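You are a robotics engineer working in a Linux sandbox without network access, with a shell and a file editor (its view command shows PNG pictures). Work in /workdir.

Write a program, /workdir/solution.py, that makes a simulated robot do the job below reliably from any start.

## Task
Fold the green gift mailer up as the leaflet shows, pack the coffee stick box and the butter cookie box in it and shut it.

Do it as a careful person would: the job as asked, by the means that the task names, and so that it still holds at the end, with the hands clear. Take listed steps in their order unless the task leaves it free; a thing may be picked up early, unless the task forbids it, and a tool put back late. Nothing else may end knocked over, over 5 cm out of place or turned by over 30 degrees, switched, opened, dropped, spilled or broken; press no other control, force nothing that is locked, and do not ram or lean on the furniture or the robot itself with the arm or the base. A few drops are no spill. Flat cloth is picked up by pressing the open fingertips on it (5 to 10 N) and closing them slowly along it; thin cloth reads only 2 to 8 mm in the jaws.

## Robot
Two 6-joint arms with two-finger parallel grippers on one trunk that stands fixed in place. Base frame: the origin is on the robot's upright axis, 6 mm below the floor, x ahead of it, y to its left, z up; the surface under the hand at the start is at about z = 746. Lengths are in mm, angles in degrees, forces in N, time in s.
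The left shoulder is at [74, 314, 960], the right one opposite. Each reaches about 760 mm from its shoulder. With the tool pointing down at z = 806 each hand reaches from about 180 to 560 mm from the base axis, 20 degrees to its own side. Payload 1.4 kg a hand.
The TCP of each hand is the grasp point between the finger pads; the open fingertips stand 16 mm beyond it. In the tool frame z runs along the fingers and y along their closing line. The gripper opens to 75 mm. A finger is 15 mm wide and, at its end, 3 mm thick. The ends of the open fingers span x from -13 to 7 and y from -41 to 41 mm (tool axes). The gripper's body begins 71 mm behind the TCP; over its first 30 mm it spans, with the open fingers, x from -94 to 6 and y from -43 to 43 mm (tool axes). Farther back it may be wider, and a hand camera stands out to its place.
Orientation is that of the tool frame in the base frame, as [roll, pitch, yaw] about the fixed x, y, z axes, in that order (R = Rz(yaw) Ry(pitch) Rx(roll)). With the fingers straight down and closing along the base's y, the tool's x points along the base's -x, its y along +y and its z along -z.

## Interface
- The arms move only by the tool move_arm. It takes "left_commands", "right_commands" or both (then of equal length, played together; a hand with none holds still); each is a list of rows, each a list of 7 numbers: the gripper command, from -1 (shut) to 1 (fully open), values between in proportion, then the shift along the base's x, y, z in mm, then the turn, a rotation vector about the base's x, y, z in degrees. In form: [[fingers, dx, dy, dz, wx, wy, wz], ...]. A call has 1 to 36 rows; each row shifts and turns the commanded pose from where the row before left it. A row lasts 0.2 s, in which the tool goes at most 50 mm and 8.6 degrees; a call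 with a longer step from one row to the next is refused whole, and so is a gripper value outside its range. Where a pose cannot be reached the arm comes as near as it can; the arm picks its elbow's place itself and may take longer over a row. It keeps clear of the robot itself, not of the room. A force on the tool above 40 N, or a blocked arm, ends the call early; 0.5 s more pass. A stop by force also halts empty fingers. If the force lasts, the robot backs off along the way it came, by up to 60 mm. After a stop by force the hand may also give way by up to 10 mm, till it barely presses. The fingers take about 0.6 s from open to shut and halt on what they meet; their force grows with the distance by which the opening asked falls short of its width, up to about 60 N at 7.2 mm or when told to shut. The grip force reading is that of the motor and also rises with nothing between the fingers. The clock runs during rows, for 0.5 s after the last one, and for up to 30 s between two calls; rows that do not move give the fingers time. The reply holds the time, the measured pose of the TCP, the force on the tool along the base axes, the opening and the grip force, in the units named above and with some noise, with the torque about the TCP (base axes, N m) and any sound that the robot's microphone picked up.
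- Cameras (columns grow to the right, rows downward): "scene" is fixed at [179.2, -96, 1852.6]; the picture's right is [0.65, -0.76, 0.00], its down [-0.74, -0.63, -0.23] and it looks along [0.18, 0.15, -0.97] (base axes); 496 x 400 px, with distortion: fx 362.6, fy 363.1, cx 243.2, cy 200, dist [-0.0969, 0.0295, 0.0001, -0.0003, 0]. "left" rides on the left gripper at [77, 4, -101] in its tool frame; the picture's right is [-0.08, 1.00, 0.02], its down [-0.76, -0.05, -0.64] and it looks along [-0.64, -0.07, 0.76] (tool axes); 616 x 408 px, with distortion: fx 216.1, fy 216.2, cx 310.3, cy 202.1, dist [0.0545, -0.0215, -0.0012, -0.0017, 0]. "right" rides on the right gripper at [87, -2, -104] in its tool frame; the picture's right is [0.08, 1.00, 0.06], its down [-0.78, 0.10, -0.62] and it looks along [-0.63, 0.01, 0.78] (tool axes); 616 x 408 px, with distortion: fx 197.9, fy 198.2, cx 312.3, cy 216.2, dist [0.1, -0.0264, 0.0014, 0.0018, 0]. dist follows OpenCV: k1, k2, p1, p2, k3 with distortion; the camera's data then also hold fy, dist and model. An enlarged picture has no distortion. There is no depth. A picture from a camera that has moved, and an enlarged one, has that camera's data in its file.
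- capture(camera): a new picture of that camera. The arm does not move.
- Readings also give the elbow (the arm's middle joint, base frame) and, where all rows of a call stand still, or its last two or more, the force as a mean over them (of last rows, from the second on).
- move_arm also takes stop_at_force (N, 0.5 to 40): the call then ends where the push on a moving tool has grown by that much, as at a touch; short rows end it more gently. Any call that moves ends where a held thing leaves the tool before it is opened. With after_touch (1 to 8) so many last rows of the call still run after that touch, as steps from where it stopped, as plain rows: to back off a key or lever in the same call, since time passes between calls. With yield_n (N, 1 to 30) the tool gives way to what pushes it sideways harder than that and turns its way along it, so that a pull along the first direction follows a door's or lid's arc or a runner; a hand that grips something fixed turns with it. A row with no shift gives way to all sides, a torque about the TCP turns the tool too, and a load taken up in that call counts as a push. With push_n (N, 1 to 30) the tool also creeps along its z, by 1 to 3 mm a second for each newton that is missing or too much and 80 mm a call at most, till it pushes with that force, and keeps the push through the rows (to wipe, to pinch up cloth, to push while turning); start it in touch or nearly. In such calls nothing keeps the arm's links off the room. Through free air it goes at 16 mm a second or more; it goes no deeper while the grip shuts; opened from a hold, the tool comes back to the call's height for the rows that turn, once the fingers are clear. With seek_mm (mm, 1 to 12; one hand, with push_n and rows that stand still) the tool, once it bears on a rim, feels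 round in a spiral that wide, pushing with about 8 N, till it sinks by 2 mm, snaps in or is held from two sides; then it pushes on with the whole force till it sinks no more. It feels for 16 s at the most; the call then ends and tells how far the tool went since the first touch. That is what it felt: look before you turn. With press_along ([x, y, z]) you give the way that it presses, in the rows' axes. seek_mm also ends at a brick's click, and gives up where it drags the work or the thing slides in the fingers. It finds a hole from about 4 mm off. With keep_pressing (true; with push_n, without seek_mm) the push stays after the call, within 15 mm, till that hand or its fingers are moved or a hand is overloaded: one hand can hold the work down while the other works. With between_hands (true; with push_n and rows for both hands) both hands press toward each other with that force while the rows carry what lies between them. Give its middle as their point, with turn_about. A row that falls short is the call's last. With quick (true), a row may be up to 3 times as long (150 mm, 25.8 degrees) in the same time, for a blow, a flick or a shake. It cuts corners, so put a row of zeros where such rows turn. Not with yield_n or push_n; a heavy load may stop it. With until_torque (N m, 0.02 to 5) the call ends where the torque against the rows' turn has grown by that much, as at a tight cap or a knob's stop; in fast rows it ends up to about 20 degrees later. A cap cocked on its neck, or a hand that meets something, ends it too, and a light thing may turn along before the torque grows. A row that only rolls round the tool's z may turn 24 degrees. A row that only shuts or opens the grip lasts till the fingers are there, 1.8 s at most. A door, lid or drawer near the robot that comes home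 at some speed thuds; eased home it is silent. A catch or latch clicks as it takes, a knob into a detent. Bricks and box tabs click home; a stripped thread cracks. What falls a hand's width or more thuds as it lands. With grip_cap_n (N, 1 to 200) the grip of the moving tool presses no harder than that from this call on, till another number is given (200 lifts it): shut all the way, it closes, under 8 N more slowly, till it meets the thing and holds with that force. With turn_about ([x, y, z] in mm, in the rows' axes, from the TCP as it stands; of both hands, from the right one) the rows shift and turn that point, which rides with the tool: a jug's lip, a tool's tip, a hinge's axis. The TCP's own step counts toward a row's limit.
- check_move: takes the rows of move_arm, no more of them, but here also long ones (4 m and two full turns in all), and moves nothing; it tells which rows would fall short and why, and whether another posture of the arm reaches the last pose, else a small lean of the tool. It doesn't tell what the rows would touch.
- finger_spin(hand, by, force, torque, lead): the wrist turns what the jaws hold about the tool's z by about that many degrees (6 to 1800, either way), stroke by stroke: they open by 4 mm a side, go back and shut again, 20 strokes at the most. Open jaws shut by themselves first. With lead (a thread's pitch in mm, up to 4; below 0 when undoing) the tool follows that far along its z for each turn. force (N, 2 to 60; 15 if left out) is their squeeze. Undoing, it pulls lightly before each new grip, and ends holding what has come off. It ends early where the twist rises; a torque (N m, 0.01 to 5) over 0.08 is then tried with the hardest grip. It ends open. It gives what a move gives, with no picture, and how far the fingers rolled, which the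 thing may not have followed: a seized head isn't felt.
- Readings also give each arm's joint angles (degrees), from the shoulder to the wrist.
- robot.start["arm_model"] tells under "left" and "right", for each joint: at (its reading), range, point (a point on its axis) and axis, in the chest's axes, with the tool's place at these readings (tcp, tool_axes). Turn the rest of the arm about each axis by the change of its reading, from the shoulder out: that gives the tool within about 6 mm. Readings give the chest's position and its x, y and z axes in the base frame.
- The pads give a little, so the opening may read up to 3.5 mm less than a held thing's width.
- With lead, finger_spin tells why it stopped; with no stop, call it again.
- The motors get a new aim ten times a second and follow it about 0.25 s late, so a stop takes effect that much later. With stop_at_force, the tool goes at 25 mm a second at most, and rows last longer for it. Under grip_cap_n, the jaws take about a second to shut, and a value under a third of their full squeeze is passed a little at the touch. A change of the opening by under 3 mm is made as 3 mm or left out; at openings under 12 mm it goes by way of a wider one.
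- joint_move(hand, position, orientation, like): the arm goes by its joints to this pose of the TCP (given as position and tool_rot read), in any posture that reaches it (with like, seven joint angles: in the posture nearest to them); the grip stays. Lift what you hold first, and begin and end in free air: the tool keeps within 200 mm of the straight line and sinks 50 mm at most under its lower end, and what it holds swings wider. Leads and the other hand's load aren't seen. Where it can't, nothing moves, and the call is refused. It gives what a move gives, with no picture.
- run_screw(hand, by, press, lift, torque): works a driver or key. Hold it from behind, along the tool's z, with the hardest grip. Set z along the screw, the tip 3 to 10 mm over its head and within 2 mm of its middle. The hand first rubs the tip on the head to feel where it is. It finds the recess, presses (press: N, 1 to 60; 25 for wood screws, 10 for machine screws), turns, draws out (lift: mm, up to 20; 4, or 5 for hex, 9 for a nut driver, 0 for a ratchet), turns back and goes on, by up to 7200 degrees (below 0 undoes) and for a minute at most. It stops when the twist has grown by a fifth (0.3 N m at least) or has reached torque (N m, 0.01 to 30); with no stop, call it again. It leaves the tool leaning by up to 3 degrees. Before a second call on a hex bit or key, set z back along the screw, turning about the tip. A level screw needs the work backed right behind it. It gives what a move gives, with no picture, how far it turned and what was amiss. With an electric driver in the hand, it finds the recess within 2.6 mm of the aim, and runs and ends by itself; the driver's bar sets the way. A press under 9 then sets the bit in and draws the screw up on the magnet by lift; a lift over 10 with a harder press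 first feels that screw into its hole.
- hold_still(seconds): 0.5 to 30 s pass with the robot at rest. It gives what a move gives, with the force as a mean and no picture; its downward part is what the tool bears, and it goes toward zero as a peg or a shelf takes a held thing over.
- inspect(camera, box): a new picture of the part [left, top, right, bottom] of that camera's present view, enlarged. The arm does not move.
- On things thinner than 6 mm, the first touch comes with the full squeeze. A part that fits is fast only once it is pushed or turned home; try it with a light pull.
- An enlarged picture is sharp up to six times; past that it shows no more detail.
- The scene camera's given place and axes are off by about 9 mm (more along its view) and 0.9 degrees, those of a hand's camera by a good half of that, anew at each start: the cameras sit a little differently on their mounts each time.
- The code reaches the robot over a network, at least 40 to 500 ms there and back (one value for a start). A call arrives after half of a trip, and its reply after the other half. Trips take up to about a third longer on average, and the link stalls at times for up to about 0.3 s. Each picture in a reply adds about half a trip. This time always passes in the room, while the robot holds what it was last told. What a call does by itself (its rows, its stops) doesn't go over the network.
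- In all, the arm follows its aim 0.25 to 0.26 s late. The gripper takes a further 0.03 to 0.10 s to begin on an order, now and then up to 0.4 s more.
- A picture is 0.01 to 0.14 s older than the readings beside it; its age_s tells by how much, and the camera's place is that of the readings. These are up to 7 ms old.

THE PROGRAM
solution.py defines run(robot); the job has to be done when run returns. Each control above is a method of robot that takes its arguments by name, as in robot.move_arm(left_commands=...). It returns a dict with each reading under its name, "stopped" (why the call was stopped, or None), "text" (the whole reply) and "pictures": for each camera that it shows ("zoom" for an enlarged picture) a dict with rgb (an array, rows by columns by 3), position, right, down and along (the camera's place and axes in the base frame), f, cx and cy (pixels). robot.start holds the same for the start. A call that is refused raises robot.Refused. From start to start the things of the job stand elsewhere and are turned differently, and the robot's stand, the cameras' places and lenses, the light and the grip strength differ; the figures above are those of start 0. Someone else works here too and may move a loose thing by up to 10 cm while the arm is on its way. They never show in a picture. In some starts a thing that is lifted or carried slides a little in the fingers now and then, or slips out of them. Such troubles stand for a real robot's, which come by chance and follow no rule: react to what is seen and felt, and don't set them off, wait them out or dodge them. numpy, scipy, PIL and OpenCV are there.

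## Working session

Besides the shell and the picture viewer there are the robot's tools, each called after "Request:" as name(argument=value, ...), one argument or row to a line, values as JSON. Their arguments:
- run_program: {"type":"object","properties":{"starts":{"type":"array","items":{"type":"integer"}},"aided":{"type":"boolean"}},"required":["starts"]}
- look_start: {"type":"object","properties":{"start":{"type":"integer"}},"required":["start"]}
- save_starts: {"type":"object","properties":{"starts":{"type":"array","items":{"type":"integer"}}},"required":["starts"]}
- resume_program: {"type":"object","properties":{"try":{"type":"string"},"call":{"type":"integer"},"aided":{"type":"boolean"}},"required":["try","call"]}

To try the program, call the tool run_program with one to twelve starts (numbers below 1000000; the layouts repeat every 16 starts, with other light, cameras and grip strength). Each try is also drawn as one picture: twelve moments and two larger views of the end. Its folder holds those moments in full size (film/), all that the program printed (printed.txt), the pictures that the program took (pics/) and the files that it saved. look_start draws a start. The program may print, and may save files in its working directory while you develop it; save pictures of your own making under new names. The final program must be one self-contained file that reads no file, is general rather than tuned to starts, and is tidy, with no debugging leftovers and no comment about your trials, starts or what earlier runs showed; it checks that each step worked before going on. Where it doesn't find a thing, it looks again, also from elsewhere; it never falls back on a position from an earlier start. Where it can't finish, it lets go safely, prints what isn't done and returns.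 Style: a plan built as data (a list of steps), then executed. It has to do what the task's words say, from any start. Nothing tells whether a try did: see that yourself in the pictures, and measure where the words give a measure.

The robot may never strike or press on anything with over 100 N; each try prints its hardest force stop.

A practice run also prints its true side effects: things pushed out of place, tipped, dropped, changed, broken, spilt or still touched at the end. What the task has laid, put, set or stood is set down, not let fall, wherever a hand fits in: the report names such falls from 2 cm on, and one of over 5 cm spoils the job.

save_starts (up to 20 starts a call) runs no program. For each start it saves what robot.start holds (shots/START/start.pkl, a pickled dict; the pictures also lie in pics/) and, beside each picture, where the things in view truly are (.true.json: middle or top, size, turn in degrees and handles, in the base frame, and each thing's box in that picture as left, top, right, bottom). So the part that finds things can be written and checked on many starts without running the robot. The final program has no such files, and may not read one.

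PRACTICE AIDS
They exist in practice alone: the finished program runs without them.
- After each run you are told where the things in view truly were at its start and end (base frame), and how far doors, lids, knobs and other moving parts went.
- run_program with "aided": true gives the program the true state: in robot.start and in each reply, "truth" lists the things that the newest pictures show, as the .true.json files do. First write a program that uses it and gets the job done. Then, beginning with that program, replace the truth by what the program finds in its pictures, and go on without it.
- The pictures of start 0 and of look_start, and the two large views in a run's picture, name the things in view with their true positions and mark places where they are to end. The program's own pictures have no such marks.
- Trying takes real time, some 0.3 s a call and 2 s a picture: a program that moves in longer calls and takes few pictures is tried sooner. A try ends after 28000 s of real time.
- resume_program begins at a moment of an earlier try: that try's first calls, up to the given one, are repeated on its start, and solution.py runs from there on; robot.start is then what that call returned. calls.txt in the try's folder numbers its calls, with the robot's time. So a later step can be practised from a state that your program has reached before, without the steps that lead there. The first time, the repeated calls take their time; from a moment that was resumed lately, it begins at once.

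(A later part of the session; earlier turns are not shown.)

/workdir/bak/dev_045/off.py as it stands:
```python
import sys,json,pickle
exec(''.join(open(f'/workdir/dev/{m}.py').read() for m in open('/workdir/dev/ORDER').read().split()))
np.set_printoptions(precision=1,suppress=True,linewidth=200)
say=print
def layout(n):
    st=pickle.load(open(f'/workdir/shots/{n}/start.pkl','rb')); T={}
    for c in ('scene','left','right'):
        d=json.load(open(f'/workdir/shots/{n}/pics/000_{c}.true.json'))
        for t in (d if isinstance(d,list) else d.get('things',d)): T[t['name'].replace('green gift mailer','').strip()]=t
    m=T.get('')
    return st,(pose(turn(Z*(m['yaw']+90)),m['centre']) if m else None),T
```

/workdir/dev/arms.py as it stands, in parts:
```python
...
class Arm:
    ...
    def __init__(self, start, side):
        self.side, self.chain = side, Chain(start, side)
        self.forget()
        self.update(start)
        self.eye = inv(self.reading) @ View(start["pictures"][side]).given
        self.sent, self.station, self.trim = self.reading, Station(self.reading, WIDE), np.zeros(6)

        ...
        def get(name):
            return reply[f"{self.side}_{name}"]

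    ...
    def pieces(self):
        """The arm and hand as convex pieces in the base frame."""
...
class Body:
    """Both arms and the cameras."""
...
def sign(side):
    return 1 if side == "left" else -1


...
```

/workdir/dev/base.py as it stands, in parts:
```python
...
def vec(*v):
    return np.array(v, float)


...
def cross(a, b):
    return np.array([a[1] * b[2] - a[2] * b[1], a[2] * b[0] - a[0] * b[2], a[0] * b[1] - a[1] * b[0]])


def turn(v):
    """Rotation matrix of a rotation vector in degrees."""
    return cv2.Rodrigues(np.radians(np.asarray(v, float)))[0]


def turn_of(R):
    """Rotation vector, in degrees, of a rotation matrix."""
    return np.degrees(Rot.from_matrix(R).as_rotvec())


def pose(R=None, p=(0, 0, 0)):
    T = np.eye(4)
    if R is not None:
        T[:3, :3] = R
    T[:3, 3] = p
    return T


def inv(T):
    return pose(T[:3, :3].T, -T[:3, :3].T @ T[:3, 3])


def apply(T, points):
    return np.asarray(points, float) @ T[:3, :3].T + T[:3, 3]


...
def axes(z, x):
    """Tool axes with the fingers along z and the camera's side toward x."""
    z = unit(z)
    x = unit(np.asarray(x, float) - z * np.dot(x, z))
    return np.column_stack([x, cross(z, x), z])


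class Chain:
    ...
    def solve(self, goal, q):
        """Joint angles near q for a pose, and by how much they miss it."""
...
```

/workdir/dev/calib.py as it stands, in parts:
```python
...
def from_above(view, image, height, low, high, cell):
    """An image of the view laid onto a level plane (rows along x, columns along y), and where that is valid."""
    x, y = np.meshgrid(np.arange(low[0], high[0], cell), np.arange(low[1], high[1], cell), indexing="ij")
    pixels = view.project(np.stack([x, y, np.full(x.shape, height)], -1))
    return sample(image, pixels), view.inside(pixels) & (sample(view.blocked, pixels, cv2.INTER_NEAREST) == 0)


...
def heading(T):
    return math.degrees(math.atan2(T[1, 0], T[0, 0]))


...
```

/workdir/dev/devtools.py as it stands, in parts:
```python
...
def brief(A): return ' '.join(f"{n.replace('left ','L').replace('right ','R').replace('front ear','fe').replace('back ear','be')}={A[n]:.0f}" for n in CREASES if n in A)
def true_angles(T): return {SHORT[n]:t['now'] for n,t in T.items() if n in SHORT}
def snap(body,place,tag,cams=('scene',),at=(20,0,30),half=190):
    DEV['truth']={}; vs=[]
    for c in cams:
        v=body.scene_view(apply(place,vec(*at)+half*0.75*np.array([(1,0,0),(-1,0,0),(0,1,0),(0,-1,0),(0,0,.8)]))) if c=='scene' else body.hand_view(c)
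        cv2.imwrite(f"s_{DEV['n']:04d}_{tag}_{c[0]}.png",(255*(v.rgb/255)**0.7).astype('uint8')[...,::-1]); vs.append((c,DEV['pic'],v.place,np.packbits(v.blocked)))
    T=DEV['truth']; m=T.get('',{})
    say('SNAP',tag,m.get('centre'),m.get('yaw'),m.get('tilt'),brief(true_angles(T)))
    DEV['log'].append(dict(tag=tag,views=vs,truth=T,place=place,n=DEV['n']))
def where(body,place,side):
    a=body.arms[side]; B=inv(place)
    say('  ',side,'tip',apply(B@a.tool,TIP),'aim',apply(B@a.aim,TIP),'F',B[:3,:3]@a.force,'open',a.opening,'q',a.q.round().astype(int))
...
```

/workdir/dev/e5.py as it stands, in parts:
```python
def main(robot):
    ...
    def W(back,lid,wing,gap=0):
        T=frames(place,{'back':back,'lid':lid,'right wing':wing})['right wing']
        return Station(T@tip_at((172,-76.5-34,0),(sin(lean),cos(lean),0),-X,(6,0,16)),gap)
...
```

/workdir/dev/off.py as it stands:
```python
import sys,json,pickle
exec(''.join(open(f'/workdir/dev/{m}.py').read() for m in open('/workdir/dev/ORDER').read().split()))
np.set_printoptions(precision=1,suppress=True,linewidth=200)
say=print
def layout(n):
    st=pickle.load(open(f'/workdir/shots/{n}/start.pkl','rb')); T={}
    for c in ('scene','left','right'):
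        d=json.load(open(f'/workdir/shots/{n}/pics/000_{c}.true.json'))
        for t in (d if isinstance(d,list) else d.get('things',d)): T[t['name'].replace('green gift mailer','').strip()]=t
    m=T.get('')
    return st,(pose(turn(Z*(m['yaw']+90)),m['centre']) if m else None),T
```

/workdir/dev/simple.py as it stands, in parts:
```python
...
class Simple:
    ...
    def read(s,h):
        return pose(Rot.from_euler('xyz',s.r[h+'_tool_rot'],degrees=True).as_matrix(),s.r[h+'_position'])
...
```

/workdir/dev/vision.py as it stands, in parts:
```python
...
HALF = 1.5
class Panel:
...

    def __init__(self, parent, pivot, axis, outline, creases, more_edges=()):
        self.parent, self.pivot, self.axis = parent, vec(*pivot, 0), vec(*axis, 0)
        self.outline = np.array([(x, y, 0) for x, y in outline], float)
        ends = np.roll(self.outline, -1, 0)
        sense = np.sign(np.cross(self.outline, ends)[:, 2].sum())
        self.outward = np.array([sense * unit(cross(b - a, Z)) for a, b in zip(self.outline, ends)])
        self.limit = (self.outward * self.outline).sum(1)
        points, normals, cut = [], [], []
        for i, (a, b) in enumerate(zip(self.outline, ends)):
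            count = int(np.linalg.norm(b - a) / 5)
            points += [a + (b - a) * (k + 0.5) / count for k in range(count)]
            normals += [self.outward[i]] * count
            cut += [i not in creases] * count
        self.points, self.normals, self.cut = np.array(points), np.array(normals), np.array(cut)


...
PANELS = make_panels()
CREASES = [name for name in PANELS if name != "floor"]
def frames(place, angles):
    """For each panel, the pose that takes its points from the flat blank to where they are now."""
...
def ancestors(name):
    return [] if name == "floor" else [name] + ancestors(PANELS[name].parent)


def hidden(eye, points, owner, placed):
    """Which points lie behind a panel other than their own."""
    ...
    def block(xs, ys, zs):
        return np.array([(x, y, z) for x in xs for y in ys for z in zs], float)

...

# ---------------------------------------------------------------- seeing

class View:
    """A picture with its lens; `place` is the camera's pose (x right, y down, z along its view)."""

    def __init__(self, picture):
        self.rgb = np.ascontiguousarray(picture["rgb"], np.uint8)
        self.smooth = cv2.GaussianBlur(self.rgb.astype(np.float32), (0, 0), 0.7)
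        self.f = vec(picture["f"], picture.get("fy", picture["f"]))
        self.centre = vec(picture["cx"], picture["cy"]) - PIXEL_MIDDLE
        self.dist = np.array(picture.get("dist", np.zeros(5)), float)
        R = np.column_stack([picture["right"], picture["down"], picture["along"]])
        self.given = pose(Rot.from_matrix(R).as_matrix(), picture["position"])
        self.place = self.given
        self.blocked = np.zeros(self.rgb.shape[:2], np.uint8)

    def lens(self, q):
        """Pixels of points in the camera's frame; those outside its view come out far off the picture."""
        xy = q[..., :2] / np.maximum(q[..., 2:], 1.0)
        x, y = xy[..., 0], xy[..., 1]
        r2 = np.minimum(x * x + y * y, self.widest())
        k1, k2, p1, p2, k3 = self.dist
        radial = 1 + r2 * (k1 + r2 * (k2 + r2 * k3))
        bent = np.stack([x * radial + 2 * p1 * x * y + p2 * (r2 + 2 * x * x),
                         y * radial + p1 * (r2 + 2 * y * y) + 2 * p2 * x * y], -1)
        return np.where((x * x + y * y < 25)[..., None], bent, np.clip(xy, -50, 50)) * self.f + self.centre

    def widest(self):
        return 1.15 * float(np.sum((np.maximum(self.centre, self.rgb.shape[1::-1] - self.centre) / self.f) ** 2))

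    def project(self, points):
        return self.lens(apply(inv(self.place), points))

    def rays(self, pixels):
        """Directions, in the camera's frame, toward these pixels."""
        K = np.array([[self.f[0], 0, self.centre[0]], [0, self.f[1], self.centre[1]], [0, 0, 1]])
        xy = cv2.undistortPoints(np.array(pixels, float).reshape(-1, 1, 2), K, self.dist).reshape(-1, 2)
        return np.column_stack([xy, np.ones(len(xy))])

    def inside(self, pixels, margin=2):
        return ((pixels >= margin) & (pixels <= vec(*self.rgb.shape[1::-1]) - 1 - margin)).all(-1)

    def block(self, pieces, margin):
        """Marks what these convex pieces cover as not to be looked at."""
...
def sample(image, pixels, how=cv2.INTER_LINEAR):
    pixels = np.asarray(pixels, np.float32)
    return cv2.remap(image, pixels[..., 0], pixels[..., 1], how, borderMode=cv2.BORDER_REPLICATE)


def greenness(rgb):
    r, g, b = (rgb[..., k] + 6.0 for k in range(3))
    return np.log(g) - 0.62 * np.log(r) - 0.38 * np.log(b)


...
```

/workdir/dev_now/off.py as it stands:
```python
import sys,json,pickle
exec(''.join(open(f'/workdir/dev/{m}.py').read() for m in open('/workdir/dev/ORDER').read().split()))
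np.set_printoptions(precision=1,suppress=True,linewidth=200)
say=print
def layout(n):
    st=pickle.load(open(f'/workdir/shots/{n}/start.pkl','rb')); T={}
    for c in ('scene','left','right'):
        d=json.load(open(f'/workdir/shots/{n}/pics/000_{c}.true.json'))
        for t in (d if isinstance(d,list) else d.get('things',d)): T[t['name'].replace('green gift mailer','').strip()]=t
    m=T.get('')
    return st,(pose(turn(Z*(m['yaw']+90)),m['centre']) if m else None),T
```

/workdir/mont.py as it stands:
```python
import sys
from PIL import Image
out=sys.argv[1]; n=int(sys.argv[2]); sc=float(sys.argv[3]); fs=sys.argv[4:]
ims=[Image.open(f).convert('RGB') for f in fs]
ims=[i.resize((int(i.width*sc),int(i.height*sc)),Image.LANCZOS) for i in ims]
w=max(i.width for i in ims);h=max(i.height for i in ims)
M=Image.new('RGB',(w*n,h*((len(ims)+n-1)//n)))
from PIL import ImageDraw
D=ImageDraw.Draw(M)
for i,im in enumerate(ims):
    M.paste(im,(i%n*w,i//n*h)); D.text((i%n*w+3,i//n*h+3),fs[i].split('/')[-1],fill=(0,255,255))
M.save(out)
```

View /workdir/pics/m.png

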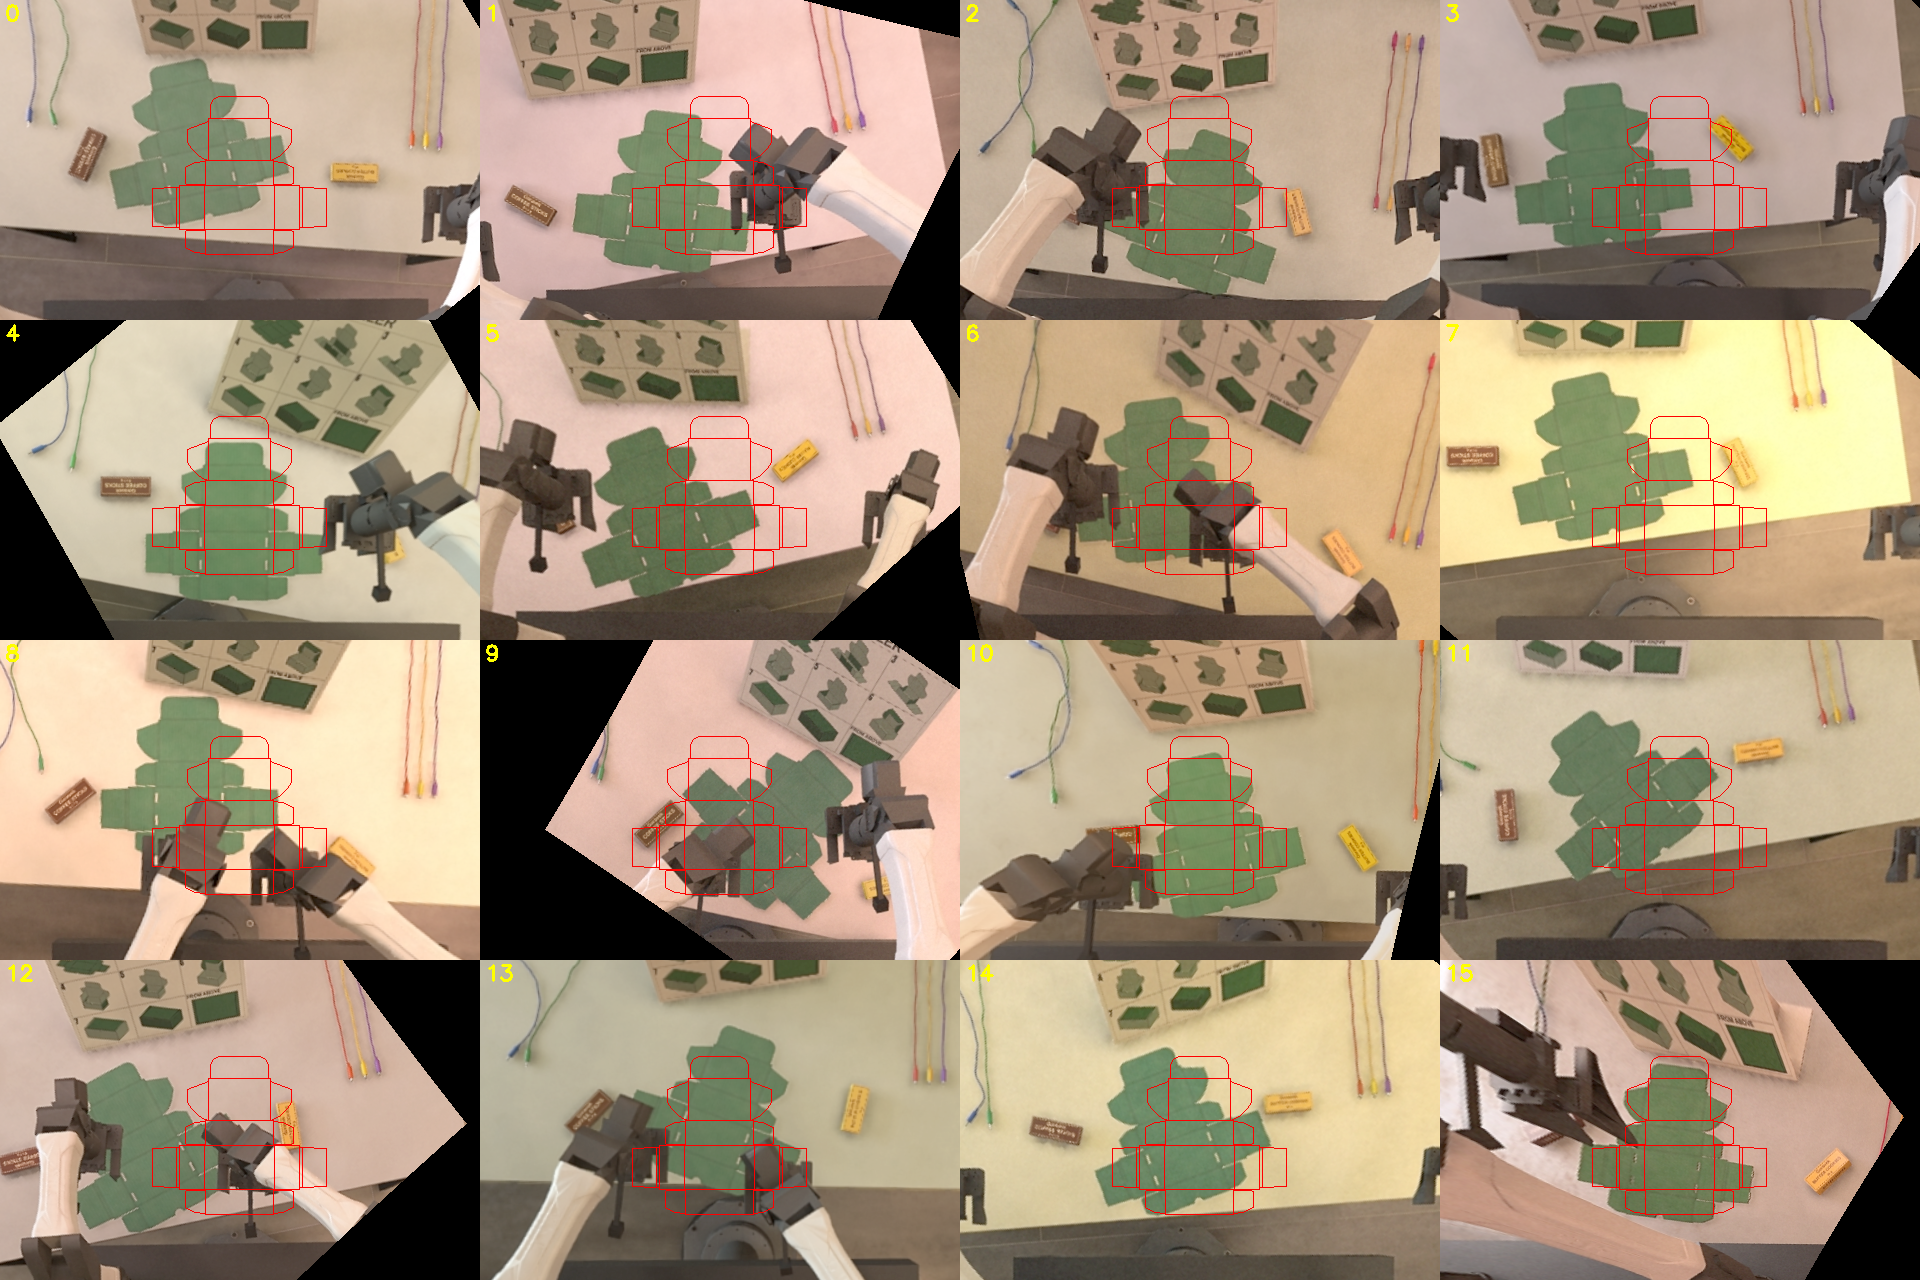

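Request:
save_starts(
  starts=[16,17,18,19,20,21,22,23,24,25,26,27,28,29,30,31],
)

```text
shots/16: start.pkl, pics/000_scene.true.json, pics/000_right.true.json, pics/000_left.true.json
shots/17: start.pkl, pics/000_scene.true.json, pics/000_right.true.json, pics/000_left.true.json
shots/18: start.pkl, pics/000_scene.true.json, pics/000_right.true.json, pics/000_left.true.json
shots/19: start.pkl, pics/000_scene.true.json, pics/000_right.true.json, pics/000_left.true.json
shots/20: start.pkl, pics/000_scene.true.json, pics/000_right.true.json, pics/000_left.true.json
shots/21: start.pkl, pics/000_scene.true.json, pics/000_right.true.json, pics/000_left.true.json
shots/22: start.pkl, pics/000_scene.true.json, pics/000_right.true.json, pics/000_left.true.json
shots/23: start.pkl, pics/000_scene.true.json, pics/000_right.true.json, pics/000_left.true.json
shots/24: start.pkl, pics/000_scene.true.json, pics/000_right.true.json, pics/000_left.true.json
shots/25: start.pkl, pics/000_scene.true.json, pics/000_right.true.json, pics/000_left.true.json
shots/26: start.pkl, pics/000_scene.true.json, pics/000_right.true.json, pics/000_left.true.json
shots/27: start.pkl, pics/000_scene.true.json, pics/000_right.true.json, pics/000_left.true.json
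shots/28: start.pkl, pics/000_scene.true.json, pics/000_right.true.json, pics/000_left.true.json
shots/29: start.pkl, pics/000_scene.true.json, pics/000_right.true.json, pics/000_left.true.json
shots/30: start.pkl, pics/000_scene.true.json, pics/000_right.true.json, pics/000_left.true.json
shots/31: start.pkl, pics/000_scene.true.json, pics/000_right.true.json, pics/000_left.true.json
```

Request:
save_starts(
  starts=[32,33,34,35,36,37,38,39,40,41,42,43,44,45,46,47],
)

```text
shots/32: start.pkl, pics/000_scene.true.json, pics/000_right.true.json, pics/000_left.true.json
shots/33: start.pkl, pics/000_scene.true.json, pics/000_right.true.json, pics/000_left.true.json
shots/34: start.pkl, pics/000_scene.true.json, pics/000_right.true.json, pics/000_left.true.json
shots/35: start.pkl, pics/000_scene.true.json, pics/000_right.true.json, pics/000_left.true.json
shots/36: start.pkl, pics/000_scene.true.json, pics/000_right.true.json, pics/000_left.true.json
shots/37: start.pkl, pics/000_scene.true.json, pics/000_right.true.json, pics/000_left.true.json
shots/38: start.pkl, pics/000_scene.true.json, pics/000_right.true.json, pics/000_left.true.json
shots/39: start.pkl, pics/000_scene.true.json, pics/000_right.true.json, pics/000_left.true.json
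shots/40: start.pkl, pics/000_scene.true.json, pics/000_right.true.json, pics/000_left.true.json
shots/41: start.pkl, pics/000_scene.true.json, pics/000_right.true.json, pics/000_left.true.json
shots/42: start.pkl, pics/000_scene.true.json, pics/000_right.true.json, pics/000_left.true.json
shots/43: start.pkl, pics/000_scene.true.json, pics/000_right.true.json, pics/000_left.true.json
shots/44: start.pkl, pics/000_scene.true.json, pics/000_right.true.json, pics/000_left.true.json
shots/45: start.pkl, pics/000_scene.true.json, pics/000_right.true.json, pics/000_left.true.json
shots/46: start.pkl, pics/000_scene.true.json, pics/000_right.true.json, pics/000_left.true.json
shots/47: start.pkl, pics/000_scene.true.json, pics/000_right.true.json, pics/000_left.true.json
```

```bash
cd /workdir && cat > /tmp/l2.py <<'E'
exec(open('/workdir/dev/off.py').read())
for n in (0,1,4,7,9,13,15):
  for m in (n,n+16,n+32):
    st,P,T=layout(m); p=st['pictures']['scene']
    print(m,P[:3,3],round(heading(P)),T[''].get('size'),[(T[k]['centre'],T[k]['size'],T[k]['yaw']) for k in T if 'box' in k],vec(*p['position']).round(),round(p['f']),p['rgb'].shape[:2])
E
python3 /tmp/l2.py | sed 's/\.0\b//g'; python3 mont.py pics/m.png 8 0.45 $(for i in $(seq 16 47); do echo shots/$i/pics/000_scene.png; done)
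```

```text
0 [480. 100. 747.] 12 [176, 108, 3] [([521, 375, 755], [125, 46, 19], 156), ([474, -286, 755], [115, 44, 19], 88)] [ 179.  -96. 1853.] 363 (400, 496)
16 [480. 100. 747.] 12 [176, 108, 3] [([521, 375, 755], [125, 46, 19], 156), ([474, -286, 755], [115, 44, 19], 88)] [ 223. -115. 1737.] 471 (400, 496)
32 [480. 100. 747.] 12 [176, 108, 3] [([521, 375, 755], [125, 46, 19], 156), ([474, -286, 755], [115, 44, 19], 88)] [ 328.  107. 1858.] 417 (400, 496)
1 [332. 165. 749.] -8 [176, 108, 3] [([378, 493, 757], [125, 46, 19], -121), ([423, -135, 757], [115, 44, 19], 26)] [ 138.  218. 1742.] 420 (400, 496)
17 [332. 165. 749.] -8 [176, 108, 3] [([378, 493, 757], [125, 46, 19], -121), ([423, -135, 757], [115, 44, 19], 26)] [ 253.   -0. 1742.] 422 (400, 496)
33 [332. 165. 749.] -8 [176, 108, 3] [([378, 493, 757], [125, 46, 19], -121), ([423, -135, 757], [115, 44, 19], 26)] [ 251.  187. 1798.] 382 (400, 496)
4 [328.  38. 740.] 0 [176, 108, 3] [([492, 309, 748], [125, 46, 19], 90), ([367, -337, 748], [115, 44, 19], 21)] [ 193.  290. 1807.] 462 (400, 496)
20 [328.  38. 740.] 0 [176, 108, 3] [([492, 309, 748], [125, 46, 19], 90), ([367, -337, 748], [115, 44, 19], 21)] [ 189.    4. 1798.] 372 (400, 496)
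36 [328.  38. 740.] 0 [176, 108, 3] [([492, 309, 748], [125, 46, 19], 90), ([367, -337, 748], [115, 44, 19], 21)] [ 137. -120. 1800.] 450 (400, 496)
7 [476. 193. 747.] 13 [176, 108, 3] [([549, 512, 755], [125, 46, 19], 91), ([535, -144, 755], [115, 44, 19], -154)] [ 301.  215. 1906.] 392 (400, 496)
23 [476. 193. 747.] 13 [176, 108, 3] [([549, 512, 755], [125, 46, 19], 91), ([535, -143, 755], [115, 44, 19], -154)] [ 236.  305. 1838.] 424 (400, 496)
39 [476. 193. 747.] 13 [176, 108, 3] [([549, 512, 755], [125, 46, 19], 91), ([535, -143, 755], [115, 44, 19], -154)] [ 205.  218. 2209.] 518 (400, 496)
9 [396. -95. 751.] -46 [176, 108, 3] [([444, 147, 759], [125, 46, 19], -47), ([293, -418, 759], [115, 44, 19], 104)] [ 263.  -51. 1803.] 513 (400, 496)
25 [396. -95. 751.] -46 [176, 108, 3] [([444, 147, 759], [125, 46, 19], -47), ([293, -418, 759], [115, 44, 19], 104)] [ 407.  201. 1754.] 350 (400, 496)
41 [396. -95. 751.] -46 [176, 108, 3] [([444, 147, 759], [125, 46, 19], -47), ([293, -418, 759], [115, 44, 19], 104)] [  48.  192. 2116.] 503 (400, 496)
13 [454.  33. 734.] -21 [176, 108, 3] [([515, 337, 742], [125, 46, 19], -44), ([521, -323, 742], [115, 44, 19], -14)] [ 402.  -88. 1792.] 352 (400, 496)
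29 [454.  33. 734.] -21 [176, 108, 3] [([515, 337, 742], [125, 46, 19], -44), ([521, -323, 742], [115, 44, 19], -14)] [ 216. -286. 1845.] 404 (400, 496)
45 [454.  33. 734.] -21 [176, 108, 3] [([515, 337, 742], [125, 46, 19], -44), ([521, -323, 742], [115, 44, 19], -14)] [ 383. -392. 1774.] 363 (400, 496)
15 [372.  36. 750.] -7 [176, 108, 3] [([484, 309, 758], [125, 46, 19], -63), ([377, -385, 758], [115, 44, 19], -45)] [   5. -696. 1374.] 470 (400, 496)
31 [372.  36. 750.] -7 [176, 108, 3] [([484, 309, 758], [125, 46, 19], -63), ([377, -385, 758], [115, 44, 19], -45)] [ 186.  263. 1781.] 370 (400, 496)
47 [372.  36. 750.] -7 [176, 108, 3] [([484, 309, 758], [125, 46, 19], -63), ([377, -385, 758], [115, 44, 19], -45)] [  67. -151. 1747.] 436 (400, 496)
```

View /workdir/pics/m.png

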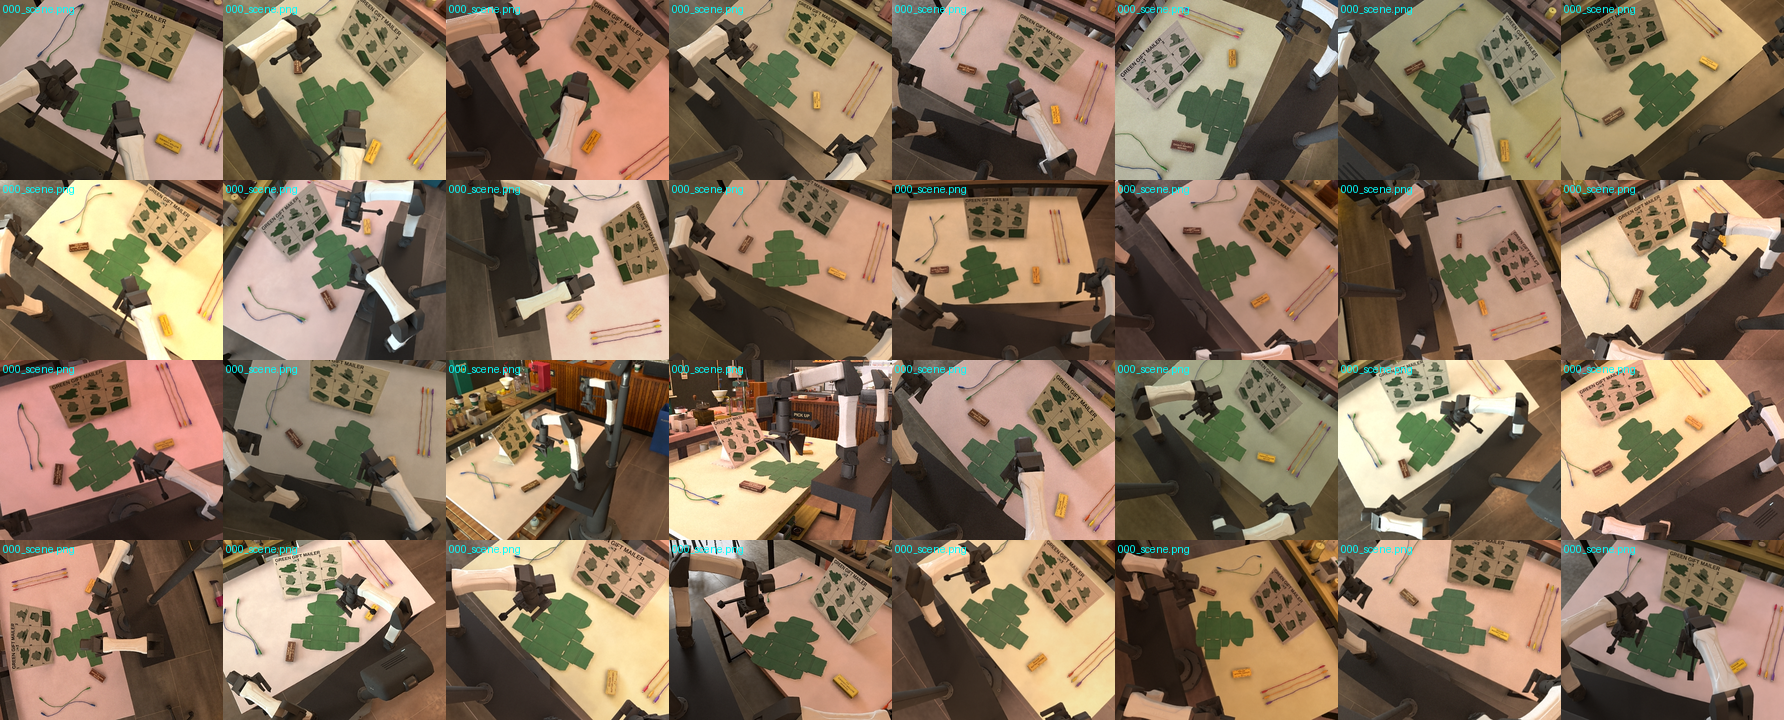

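```bash
cd /workdir && cat > /tmp/l3.py <<'E'
exec(open('/workdir/dev/off.py').read())
np.set_printoptions(precision=2)
rows=[]
for m in range(48):
    st,P,T=layout(m)
    if P is None: P=layout(m%16)[1]
    T={**layout(m%16)[2],**T}
    class R: start=st
    b=Body(R); v=b.scene
    for a in b.arms.values(): v.block(a.pieces(),4)
    c,ok=from_above(v,v.smooth,P[2,3],(330,-450),(650,450),8); c=c[ok]; l=c.sum(1)
    white=np.median(c[(l>=np.percentile(l,70))&(l<=np.percentile(l,92))],0)
    def col(pts):
        px=v.project(pts)[None]; ok=(sample(v.blocked,px,0)==0)&v.inside(px)
        return sample(v.smooth,px)[ok]
    card=col(apply(P,[(x,y,0) for x in range(-90,200,10) for y in range(-70,71,10)]))
    g=greenness(card)-greenness(white)
    r=[m,*white.round(),greenness(white),np.median(g),np.percentile(greenness(c[l>np.percentile(l,55)]),97)-greenness(white),*(np.median(card,0)/white)]
    for k in('coffee stick box','butter cookie box'):
        q=col(apply(pose(turn(Z*T[k]['yaw']),T[k]['centre']),[(x,y,9) for x in range(-70,71,3) for y in range(-40,41,3)]))/white
        q=q[q[:,2]<=np.percentile(q[:,2],35)] if len(q)>1100 else np.full((1,3),np.nan)
        r+=list(np.median(q,0))
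    rows.append(r)
rows=np.array(rows)
print('white(3) gw gcard gtable97 card(3) coffee(3) cookie(3)')
for p in (0,10,50,90,100): print(p,np.nanpercentile(rows[:,1:],p,axis=0))
print(rows[rows[:,1]>250])
E
python3 /tmp/l3.py
```

```text
white(3) gw gcard gtable97 card(3) coffee(3) cookie(3)
0 [151.   145.    93.    -0.23   0.13   0.01   0.27   0.44   0.29   0.38   0.31   0.21   0.83   0.64   0.08]
10 [181.1  151.4  124.    -0.11   0.25   0.01   0.3    0.48   0.35   0.46   0.33   0.24   0.87   0.7    0.21]
50 [212.   172.   148.5   -0.02   0.35   0.01   0.36   0.55   0.42   0.5    0.37   0.31   0.96   0.81   0.4 ]
90 [254.   228.   182.6    0.05   0.42   0.03   0.42   0.62   0.49   0.55   0.44   0.39   1.09   0.9    0.52]
100 [255.   254.   209.     0.18   0.5    0.33   0.5    0.7    0.54   0.62   0.55   0.48   1.28   0.96   0.57]
[[  7.   255.   254.   155.     0.18   0.13   0.02   0.39   0.47   0.44   0.52   0.33   0.3    0.96   0.71   0.45]
 [  8.   255.   228.   177.     0.03   0.27   0.01   0.37   0.52   0.42   0.49   0.31   0.23    nan    nan    nan]
 [ 24.   255.   254.   184.     0.12   0.27   0.01   0.41   0.54   0.39   0.54   0.31   0.21    nan    nan    nan]
 [ 35.   254.   233.   182.     0.04   0.18   0.01   0.46   0.56   0.47   0.48   0.33   0.31    nan    nan    nan]
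 [ 38.   254.   243.   209.     0.03   0.39   0.02   0.35   0.54   0.37   0.46   0.34   0.28    nan    nan    nan]
 [ 39.   254.   224.   164.     0.04   0.23   0.03   0.36   0.49   0.42   0.52   0.35   0.38   0.95   0.7    0.5 ]
 [ 42.   253.   228.   173.     0.04   0.32   0.01   0.34   0.52   0.41    nan    nan    nan   0.83   0.7    0.49]]
```

```bash
cd /workdir && python3 - <<'E'
s=open('dev/vision.py').read()
s=s.replace('def __init__(self, parent, pivot, axis, outline, creases, more_edges=()):','def __init__(self, parent, pivot, axis, outline, creases):')
a=s.index('# ---------------------------------------------------------------- seeing')
s=s[:a]+'''# ---------------------------------------------------------------- seeing

COARSE = 3


def sample(image, pixels, how=cv2.INTER_LINEAR):
    pixels = np.asarray(pixels, np.float32)
    return cv2.remap(image, pixels[..., 0], pixels[..., 1], how, borderMode=cv2.BORDER_REPLICATE)


def disc(radius):
    return cv2.getStructuringElement(cv2.MORPH_ELLIPSE, (2 * radius + 1,) * 2)


def fill(mask, corners):
    """Marks the convex hull of some pixels."""
    cv2.fillConvexPoly(mask, cv2.convexHull(np.round(corners * 16).astype(np.int32)), 1, shift=4)


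def greenness(rgb):
    r, g, b = (rgb[..., k] + 6.0 for k in range(3))
    return np.log(g) - 0.62 * np.log(r) - 0.38 * np.log(b)


class View:
    """A picture with its lens; `place` is the camera's pose (x right, y down, z along its view)."""

    def __init__(self, picture):
        self.rgb = np.ascontiguousarray(picture["rgb"], np.uint8)
        self.smooth = cv2.GaussianBlur(self.rgb.astype(np.float32), (0, 0), 0.7)
        self.size = vec(*self.rgb.shape[1::-1])
        self.f = vec(picture["f"], picture.get("fy", picture["f"]))
        self.centre = vec(picture["cx"], picture["cy"]) - 0.5
        self.dist = np.array(picture.get("dist", np.zeros(5)), float)
        self.widest = 1.15 * float(np.sum((np.maximum(self.centre, self.size - self.centre) / self.f) ** 2))
        R = np.column_stack([picture["right"], picture["down"], picture["along"]])
        self.place = pose(Rot.from_matrix(R).as_matrix(), picture["position"])
        self.blocked = np.zeros(self.rgb.shape[:2], np.uint8)
        self.white = self.card = self.votes = None

    def lens(self, q):
        """Pixels of points in the camera's frame; those outside its view come out far off the picture."""
        xy = q[..., :2] / np.maximum(q[..., 2:], 1.0)
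        x, y = xy[..., 0], xy[..., 1]
        r2 = np.minimum(x * x + y * y, self.widest)
        k1, k2, p1, p2, k3 = self.dist
        radial = 1 + r2 * (k1 + r2 * (k2 + r2 * k3))
        bent = np.stack([x * radial + 2 * p1 * x * y + p2 * (r2 + 2 * x * x),
                         y * radial + p1 * (r2 + 2 * y * y) + 2 * p2 * x * y], -1)
        return np.where((x * x + y * y < 25)[..., None], bent, np.clip(xy, -50, 50)) * self.f + self.centre

    def project(self, points):
        return self.lens(apply(inv(self.place), points))

    def rays(self, pixels):
        """Directions, in the camera's frame, toward these pixels."""
        K = np.array([[self.f[0], 0, self.centre[0]], [0, self.f[1], self.centre[1]], [0, 0, 1]])
        xy = cv2.undistortPoints(np.array(pixels, float).reshape(-1, 1, 2), K, self.dist).reshape(-1, 2)
        return np.column_stack([xy, np.ones(len(xy))])

    def inside(self, pixels, margin=2):
        return ((pixels >= margin) & (pixels <= self.size - 1 - margin)).all(-1)

    def shows(self, pixels):
        return self.inside(pixels) & (sample(self.blocked, pixels, cv2.INTER_NEAREST) == 0)

    def block(self, pieces, margin):
        """Marks what these convex pieces cover as not to be looked at."""
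        mask = np.zeros_like(self.blocked)
        for piece in pieces:
            q = apply(inv(self.place), piece)
            if (q[:, 2] > 10).sum() > 2:
                fill(mask, self.lens(q[q[:, 2] > 10]))
        self.blocked |= cv2.dilate(mask, disc(margin))

    def from_above(self, image, height, low, high, cell):
        """An image of this view laid onto a level plane (rows along x, columns along y), and where that is valid."""
        x, y = np.meshgrid(np.arange(low[0], high[0], cell), np.arange(low[1], high[1], cell), indexing="ij")
        pixels = self.project(np.stack([x, y, np.full(x.shape, height)], -1))
        return sample(image, pixels), self.shows(pixels)

    def find_card(self, middle):
        """Learns the colours of table and card in this light from what lies round a point, and marks the card."""
        colours, valid = self.from_above(self.smooth, middle[2], middle - (80, 300, 0), middle + (200, 300, 0), 6)
        colours = colours[valid] if valid.sum() > 200 else self.smooth[::4, ::4].reshape(-1, 3)
        low, high = np.percentile(colours[:, 0], (82, 95))
        self.white = np.median(colours[(colours[:, 0] >= low) & (colours[:, 0] <= high)], 0)
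        dark = greenness(colours[colours[:, 0] < 0.55 * self.white[0]])
        table = greenness(self.white)
        card = max(np.percentile(dark, 55), table + 0.12) if len(dark) > 40 else table + 0.35
        limit = min(card - 0.13, table + 0.2)
        self.card = ((greenness(self.smooth) > limit) & (self.smooth[..., 0] < 0.85 * self.white[0])).astype(np.uint8)
        votes = ((2.0 * self.card - 1) * (1 - self.blocked)).astype(np.float32)
        self.votes = cv2.blur(votes, (COARSE, COARSE))[::COARSE, ::COARSE]
        return self

    def silhouette(self, placed):
        """What the mailer would cover, on the coarse grid."""
        mask = np.zeros(self.votes.shape, np.uint8)
        outlines = [apply(placed[name], panel.outline) for name, panel in PANELS.items()]
        for corners in np.split(self.project(np.vstack(outlines)) / COARSE, np.cumsum([len(o) for o in outlines[:-1]])):
            fill(mask, corners)
        return mask


def edge_matches(view, placed, reach, names=PANELS):
    """Pairs the visible edges of the panels named with edges of card in the picture, up to `reach` pixels away.

    Gives the points, their panels, the change of the pixel along the edge's normal for a shift of each point,
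    and how far along that normal the picture's edge lies (nan where there is none)."""
    eye = view.place[:3, 3]
    points, outward, faces, owner, cut = [], [], [], [], []
    for k, (name, panel) in enumerate(PANELS.items()):
        if name in names:
            T = placed[name]
            facing = np.sign(T[:3, 2] @ (eye - T[:3, 3]))
            used = panel.cut | (facing < 0)
            points.append(apply(T, panel.points[used]))
            outward.append(panel.normals[used] @ T[:3, :3].T)
            faces.append(np.tile(T[:3, 2] * facing, (used.sum(), 1)))
            owner.append(np.full(used.sum(), k))
            cut.append(panel.cut[used])
    points, outward, faces, owner, cut = (np.concatenate(a) for a in (points, outward, faces, owner, cut))
    toward = (eye - points) / np.linalg.norm(eye - points, axis=1)[:, None]
    near = points + HALF * faces
    rim = np.where(((outward * toward).sum(1) > 0)[:, None], points - HALF * faces, near)
    pixels = view.project(rim)
    keep = view.inside(pixels, 4) & ((faces * toward).sum(1) > 0.15) & ~hidden(eye, near, owner, placed)
    rim, near, outward, faces, owner, cut, pixels = (a[keep] for a in (rim, near, outward, faces, owner, cut, pixels))
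    if not len(rim):
        return rim, owner, rim, np.zeros(0)
    slope = np.stack([view.project(rim + 0.1 * e) - pixels for e in (X, Y, Z)], -1) / 0.1
    along = np.einsum("nij,nj->ni", slope, np.cross(outward, faces))
    normal = np.column_stack([along[:, 1], -along[:, 0]]) / np.linalg.norm(along, axis=1)[:, None]
    normal *= np.sign(np.einsum("ni,nij,nj->n", normal, slope, outward))[:, None]
    thickness = np.clip(np.round(((pixels - view.project(near)) * normal).sum(1)), 0, 10).astype(int)
    backed = sample(view.silhouette(placed), ((pixels + 6 * normal) / COARSE)[None], cv2.INTER_NEAREST)[0] > 0
    steps = np.arange(-reach - 16, reach + 6)
    lines = pixels[:, None] + steps[None, :, None] * normal[:, None]
    colours, free = sample(view.smooth, lines), view.shows(lines)
    card = sample(view.card, lines, cv2.INTER_NEAREST) > 0
    strength = np.zeros(card.shape)
    strength[:, 1:-1] = np.linalg.norm(colours[:, 2:] - colours[:, :-2], axis=2)
    at = np.arange(16, len(steps) - 5)
    rows = np.arange(len(rim))[:, None]
    within = card[rows, at - 3 - thickness[:, None]] & card[rows, at - 5 - thickness[:, None]]
    beyond = card[:, at + 3] | card[:, at + 5]
    good = (within & (beyond == backed[:, None]) & free[:, at - 3] & free[:, at + 3] & (strength[:, at] > 10)
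            & (strength[:, at] >= strength[:, at - 1]) & (strength[:, at] > strength[:, at + 1]))
    score = good * strength[:, at] * np.exp(-0.5 * (steps[at] / (0.6 * reach)) ** 2)
    best, rows = at[score.argmax(1)], rows[:, 0]
    a, b, c = (strength[rows, best + k] for k in (-1, 0, 1))
    offset = np.where(score.max(1) > 0, steps[best] + 0.5 * (a - c) / np.minimum(a - 2 * b + c, -1e-6), np.nan)
    keep = (cut | ~backed) & free[:, reach + 13] & free[:, reach + 19]
    return rim[keep], owner[keep], np.einsum("ni,nij->nj", normal, slope)[keep], offset[keep]


def nudged(T, twist):
    """A pose shifted (mm) and turned about its own origin (degrees), along the base's axes."""
    return pose(turn(twist[3:]) @ T[:3, :3], T[:3, 3] + twist[:3])


def slid(T, x=0.0, y=0.0, yaw=0.0):
    return nudged(T, vec(x, y, 0, 0, 0, yaw))


def twist_between(a, b):
    return np.r_[b[:3, 3] - a[:3, 3], turn_of(b[:3, :3] @ a[:3, :3].T)]


def twist_rows(points, origin, gradient):
    return np.hstack([gradient, np.radians(np.cross(points - origin, gradient))])


def robust_step(J, r, scale, spread, back):
    """The step that best explains r, heeding no outliers and drawn toward `back`, and the certainty of the data."""
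    firm, step = np.diag(np.asarray(spread, float) ** -2), np.zeros(len(spread))
    for _ in range(4):
        w = 1 / (1 + ((r - J @ step) / scale) ** 2) ** 2
        certainty = (J.T * w) @ J
        step = np.linalg.solve(certainty + firm, (J.T * w) @ r + firm @ back)
    return step, certainty


def fit_camera(view, placed, spread, reaches=(30, 20, 12, 8, 5, 3, 3)):
    """Moves the camera till the model's edges lie on the picture's. Gives the share that fit, and the certainty."""
    prior = view.place
    for reach in reaches:
        points, _, gradient, offset = edge_matches(view, placed, reach)
        found = np.isfinite(offset)
        J, r = -twist_rows(points[found], view.place[:3, 3], gradient[found]), offset[found]
        step, certainty = robust_step(J, r, 0.25 * reach, spread, twist_between(view.place, prior))
        view.place = nudged(view.place, step)
    return (np.abs(r - J @ step) < 1).sum() / max(len(offset), 30), certainty


def climb(worth, start, steps):
    """The pose on the table, near the given one, that is worth the most."""
    best, most = start, worth(start)
    for step in steps:
        for _ in range(8):
            before = most
            for way in np.vstack([np.eye(3), -np.eye(3)]):
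                tried = slid(best, *(way * step * (1, 1, 0.4)))
                value = worth(tried)
                if value > most:
                    best, most = tried, value
            if most == before:
                break
    return best, most


class Sighting:
    """Finds the mailer's pose and the angles of its creases in pictures from several cameras."""

    def __init__(self, views, place, angles):
        self.views, self.place, self.angles = views, place, dict(angles)
        self.given = [view.place for view in views]
        self.fit = {}

    def cover(self, place, angles):
        """By how many square centimetres the card outweighs all else where the mailer would show."""
        placed = frames(place, angles)
        return sum(float(view.votes[view.silhouette(placed) > 0].sum())
                   * (COARSE * np.linalg.norm(view.place[:3, 3] - self.place[:3, 3]) / view.f[0] / 10) ** 2
                   for view in self.views)

    def search(self, far):
        """Finds the pose roughly, by the mailer's silhouette."""
        def worth(place):
            return self.cover(place, self.angles)

        if far:
            self.place = max((slid(self.place, x, y, yaw) for x in range(-120, 121, 40) for y in range(-120, 121, 40)
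                              for yaw in range(-45, 46, 15)), key=worth)
        self.place, _ = climb(worth, self.place, (12, 6, 3))

    def scan(self, name, low, high):
        """Tries all angles of one crease."""
        moved = [n for n in PANELS if name in ancestors(n)]

        def worth(angle):
            angles = {**self.angles, name: angle}
            offset = np.concatenate([edge_matches(view, frames(self.place, angles), 3, moved)[3] for view in self.views])
            return 2 * self.cover(self.place, angles) + np.nansum(np.exp(-(offset / 2.5) ** 2)) - 0.3 * len(offset)

        self.angles[name] = float(max(np.linspace(low, high, 1 + math.ceil((high - low) / 3.5)), key=worth))

    def refine(self, reaches, unsure=(), names=PANELS):
        """Fits pose, angles and the cameras' small errors to the edges of the panels named."""
        first, known, count = self.place, vec(*self.angles.values()), len(CREASES)
        spread = np.r_[30, 30, 0.01, 0.01, 0.01, 10, [6 if n in unsure else 0.25 for n in self.angles],
                       np.tile([0.25] * 3 + [0.06] * 3, len(self.views))]
        for reach in reaches:
            placed, rows, offsets, owners = frames(self.place, self.angles), [], [], []
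            for k, view in enumerate(self.views):
                points, owner, gradient, offset = edge_matches(view, placed, reach, names)
                J = np.zeros((len(points), len(spread)))
                J[:, :6] = twist_rows(points, self.place[:3, 3], gradient)
                for i, name in enumerate(self.angles):
                    T, moved = placed[name], np.array([name in ancestors(n) for n in PANELS])[owner]
                    lever = twist_rows(points, apply(T, PANELS[name].pivot), gradient)[:, 3:]
                    J[:, 6 + i] = moved * (lever @ T[:3, :3] @ PANELS[name].axis)
                J[:, 6 + count + 6 * k:][:, :6] = -twist_rows(points, view.place[:3, 3], gradient)
                rows.append(J), offsets.append(offset), owners.append(owner)
            J, offset, owner = (np.concatenate(a) for a in (rows, offsets, owners))
            found = np.isfinite(offset)
            back = np.concatenate([twist_between(self.place, first), known - vec(*self.angles.values())]
                                  + [twist_between(view.place, given) for view, given in zip(self.views, self.given)])
            step, _ = robust_step(J[found], offset[found], 0.35 * reach, spread, back)
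            self.place = slid(self.place, *step[[0, 1, 5]])
            self.angles = {name: angle + change for (name, angle), change in zip(self.angles.items(), step[6:])}
            for view, twist in zip(self.views, step[6 + count:].reshape(-1, 6)):
                view.place = nudged(view.place, twist)
        close = np.abs(offset - J @ step) < 1.3
        self.fit = {name: (close[owner == k].sum(), (owner == k).sum()) for k, name in enumerate(PANELS)}
        return close.sum() / max(len(close), 60)

    def measure(self, unsure, far=False):
        """`unsure` gives the range of each crease that may have changed. Tells which share of the edges fit."""
        steady = [name for name in PANELS if not set(ancestors(name)) & set(unsure)]
        self.search(far)
        self.refine((12, 8, 5, 3), names=steady)
        for name, (low, high) in unsure.items():
            self.scan(name, low, high)
        return self.refine((6, 4, 3, 3), unsure)
'''
open('dev/vision.py','w').write(s)
E
cat > dev/vt.py <<'E'
# vision test on logged peeks: vt.py RUN... 
exec(open('/workdir/dev/off.py').read()); import glob,time
exec(open('/workdir/dev/devtools.py').read().split('def snap')[0]); say=print
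def views_of(e):
    vs=[]
    for c,pic,place,bl in e['views']:
        v=View(pic); v.place=place; v.blocked=np.unpackbits(bl)[:v.blocked.size].reshape(v.blocked.shape); vs.append(v.find_card(e['place'][:3,3]))
    return vs
def overlay(v,place,angles):
    im=(255*(v.rgb/255)**0.7).astype('uint8')[...,::-1].copy(); im[cv2.morphologyEx(v.card,cv2.MORPH_GRADIENT,np.ones((2,2)))>0]=(255,255,0); im[v.blocked>0]//=2
    p,o,g,off=edge_matches(v,frames(place,angles),3)
    for q,f in zip(v.project(p),off): cv2.circle(im,tuple(np.round(q).astype(int).tolist()),1,(0,255,255) if abs(f)<1.3 else (0,0,255),-1)
    return im
if __name__=='__main__' and len(sys.argv)>1:
  rng=np.random.default_rng(0)
  for r in sys.argv[1:]:
    for e in pickle.load(open(glob.glob(f'/workdir/runs/{r}_*/log.pkl')[0],'rb')):
        if e['tag'] not in('pried','front','fear','bear','wing','flaps','end','back','tray','packed','one') or 'angles' not in e: continue
        A={**dict.fromkeys(CREASES,0.),**e['angles']}; t=e['tag']
        U={'pried':{'front':(0,40)} if A['front']<50 else {'left back ear':(0,110),'right back ear':(0,110)},'front':{'front':(40,110),'left front ear':(-50,30),'right front ear':(-50,30)},
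           'fear':{'front':(60,100),'left front ear':(-50,110),'right front ear':(-50,110)},'bear':{'left back ear':(0,110),'right back ear':(0,110)},'wing':{'left wing':(0,120),'right wing':(0,120)},
           'flaps':{'lid':(-3,20),'tuck':(0,70)},'end':{'lid':(40,92)}}.get(t,{})
        A0={n:(np.clip(a+rng.uniform(-20,20),*U[n]) if n in U else a) for n,a in A.items()}
        t0=time.time(); S=Sighting(views_of(e),slid(e['place'],*rng.uniform(-1,1,3)*(15,15,6)),A0); q=S.measure(U)
        print(r,e['n'],t,''.join(v[0][0] for v in e['views']),round(q,2),twist_between(e['place'],S.place)[[0,1,5]],' '.join(f"{brief({n:A[n]})}>{S.angles[n]:.0f}({S.fit[n][0]}/{S.fit[n][1]})" for n in CREASES if n in U or abs(A[n]-S.angles[n])>4),round(time.time()-t0,1))
        for k,v in enumerate(S.views): cv2.imwrite(f'/tmp/v_{r}_{e["n"]}_{k}.png',overlay(v,S.place,S.angles))
E
sed -i 's/View(start\["pictures"\]\[side\]).given/View(start["pictures"][side]).place/' dev/arms.py; python3 dev/vt.py 030 032 033 034 040 042 044 045
```

```text
030 15 pried ls 0.74 [1.9 1.7 0.1] front=13>15(19/23) 0.1
030 34 pried rs 0.96 [-0.4 -1.  -0. ] front=13>17(5/5) 0.1
030 55 pried s 0.97 [0.8 0.7 0.1] front=20>23(6/6) 0.1
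030 92 front sr 0.86 [ 1.6  1.2 -0.2] front=88>87(38/46) Lfe=-34>-31(16/16) Rfe=-34>-31(19/36) 0.3
032 26 pried r 0.96 [ 1.3  0.1 -0.2] Lbe=9>9(15/16) Rbe=102>103(2/3) 0.1
032 51 fear sr 0.88 [ 1.4  0.4 -0. ] front=88>88(41/44) Lfe=-34>-33(6/8) Rfe=40>40(16/22) 0.4
032 75 fear sr 0.86 [1.1 1.  0. ] front=88>85(90/103) Lfe=-33>-32(23/27) Rfe=89>87(20/28) 0.4
032 106 fear sl 0.71 [ 1.1 -3.5  0.4] front=88>87(53/71) Lfe=34>34(10/18) Rfe=89>91(40/52) 0.4
032 130 fear sl 0.68 [ 2.7 -0.2  0.3] front=88>86(89/118) Lfe=89>93(16/23) Rfe=89>90(30/44) 0.4
032 151 pried ls 0.75 [3.3 2.2 0. ] Lbe=24>25(35/42) Rbe=101>94(3/3) 0.3
032 196 bear ls 0.79 [ 2.4 -0.4  0.2] Lbe=13>13(36/46) Rbe=101>98(36/41) 0.3
033 13 pried r 0.94 [ 1.1  0.3 -0.2] Lbe=13>13(10/11) Rbe=101>27(1/1) 0.2
033 62 bear ls 0.82 [ 2.1 -0.9  0.2] Lbe=100>100(33/47) Rbe=101>99(36/42) 0.3
033 83 back s 0.11 [11.2 -7.5  2.8]  0.0
033 103 back s 0.12 [ 5.4 -1.5 -3.2]  0.0
033 126 back s 0.28 [-1.6 -5.8  0.1]  0.1
034 16 back s 0.74 [1.7 2.2 0.2]  0.1
034 33 back s 0.71 [1.6 2.2 0. ]  0.0
034 50 back s 0.64 [1.6 1.  0. ]  0.1
040 18 one sr 0.65 [ 1.  -1.3 -0.1]  0.1
042 56 packed sl 0.61 [ 3.2 -0.1  0.2]  0.1
042 139 flaps slr 0.14 [37.4 -0.2 -0.4] lid=1>20(0/0) tuck=11>-0(13/57) 0.3
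044 33 wing sl 0.73 [2.3 0.1 0.1] Lwing=91>84(27/41) Rwing=-1>0(15/18) 0.3
044 76 wing sr 0.81 [ 1.4  1.8 -0.6] Lwing=91>90(7/10) Rwing=91>91(63/68) 0.3
044 99 flaps slr 0.51 [ 1.1 -0.8 -0. ] lid=2>1(0/0) tuck=42>47(18/37) 0.2
045 51 end slr 0.73 [2.  1.3 0. ] lid=91>81(98/135) 0.2
```

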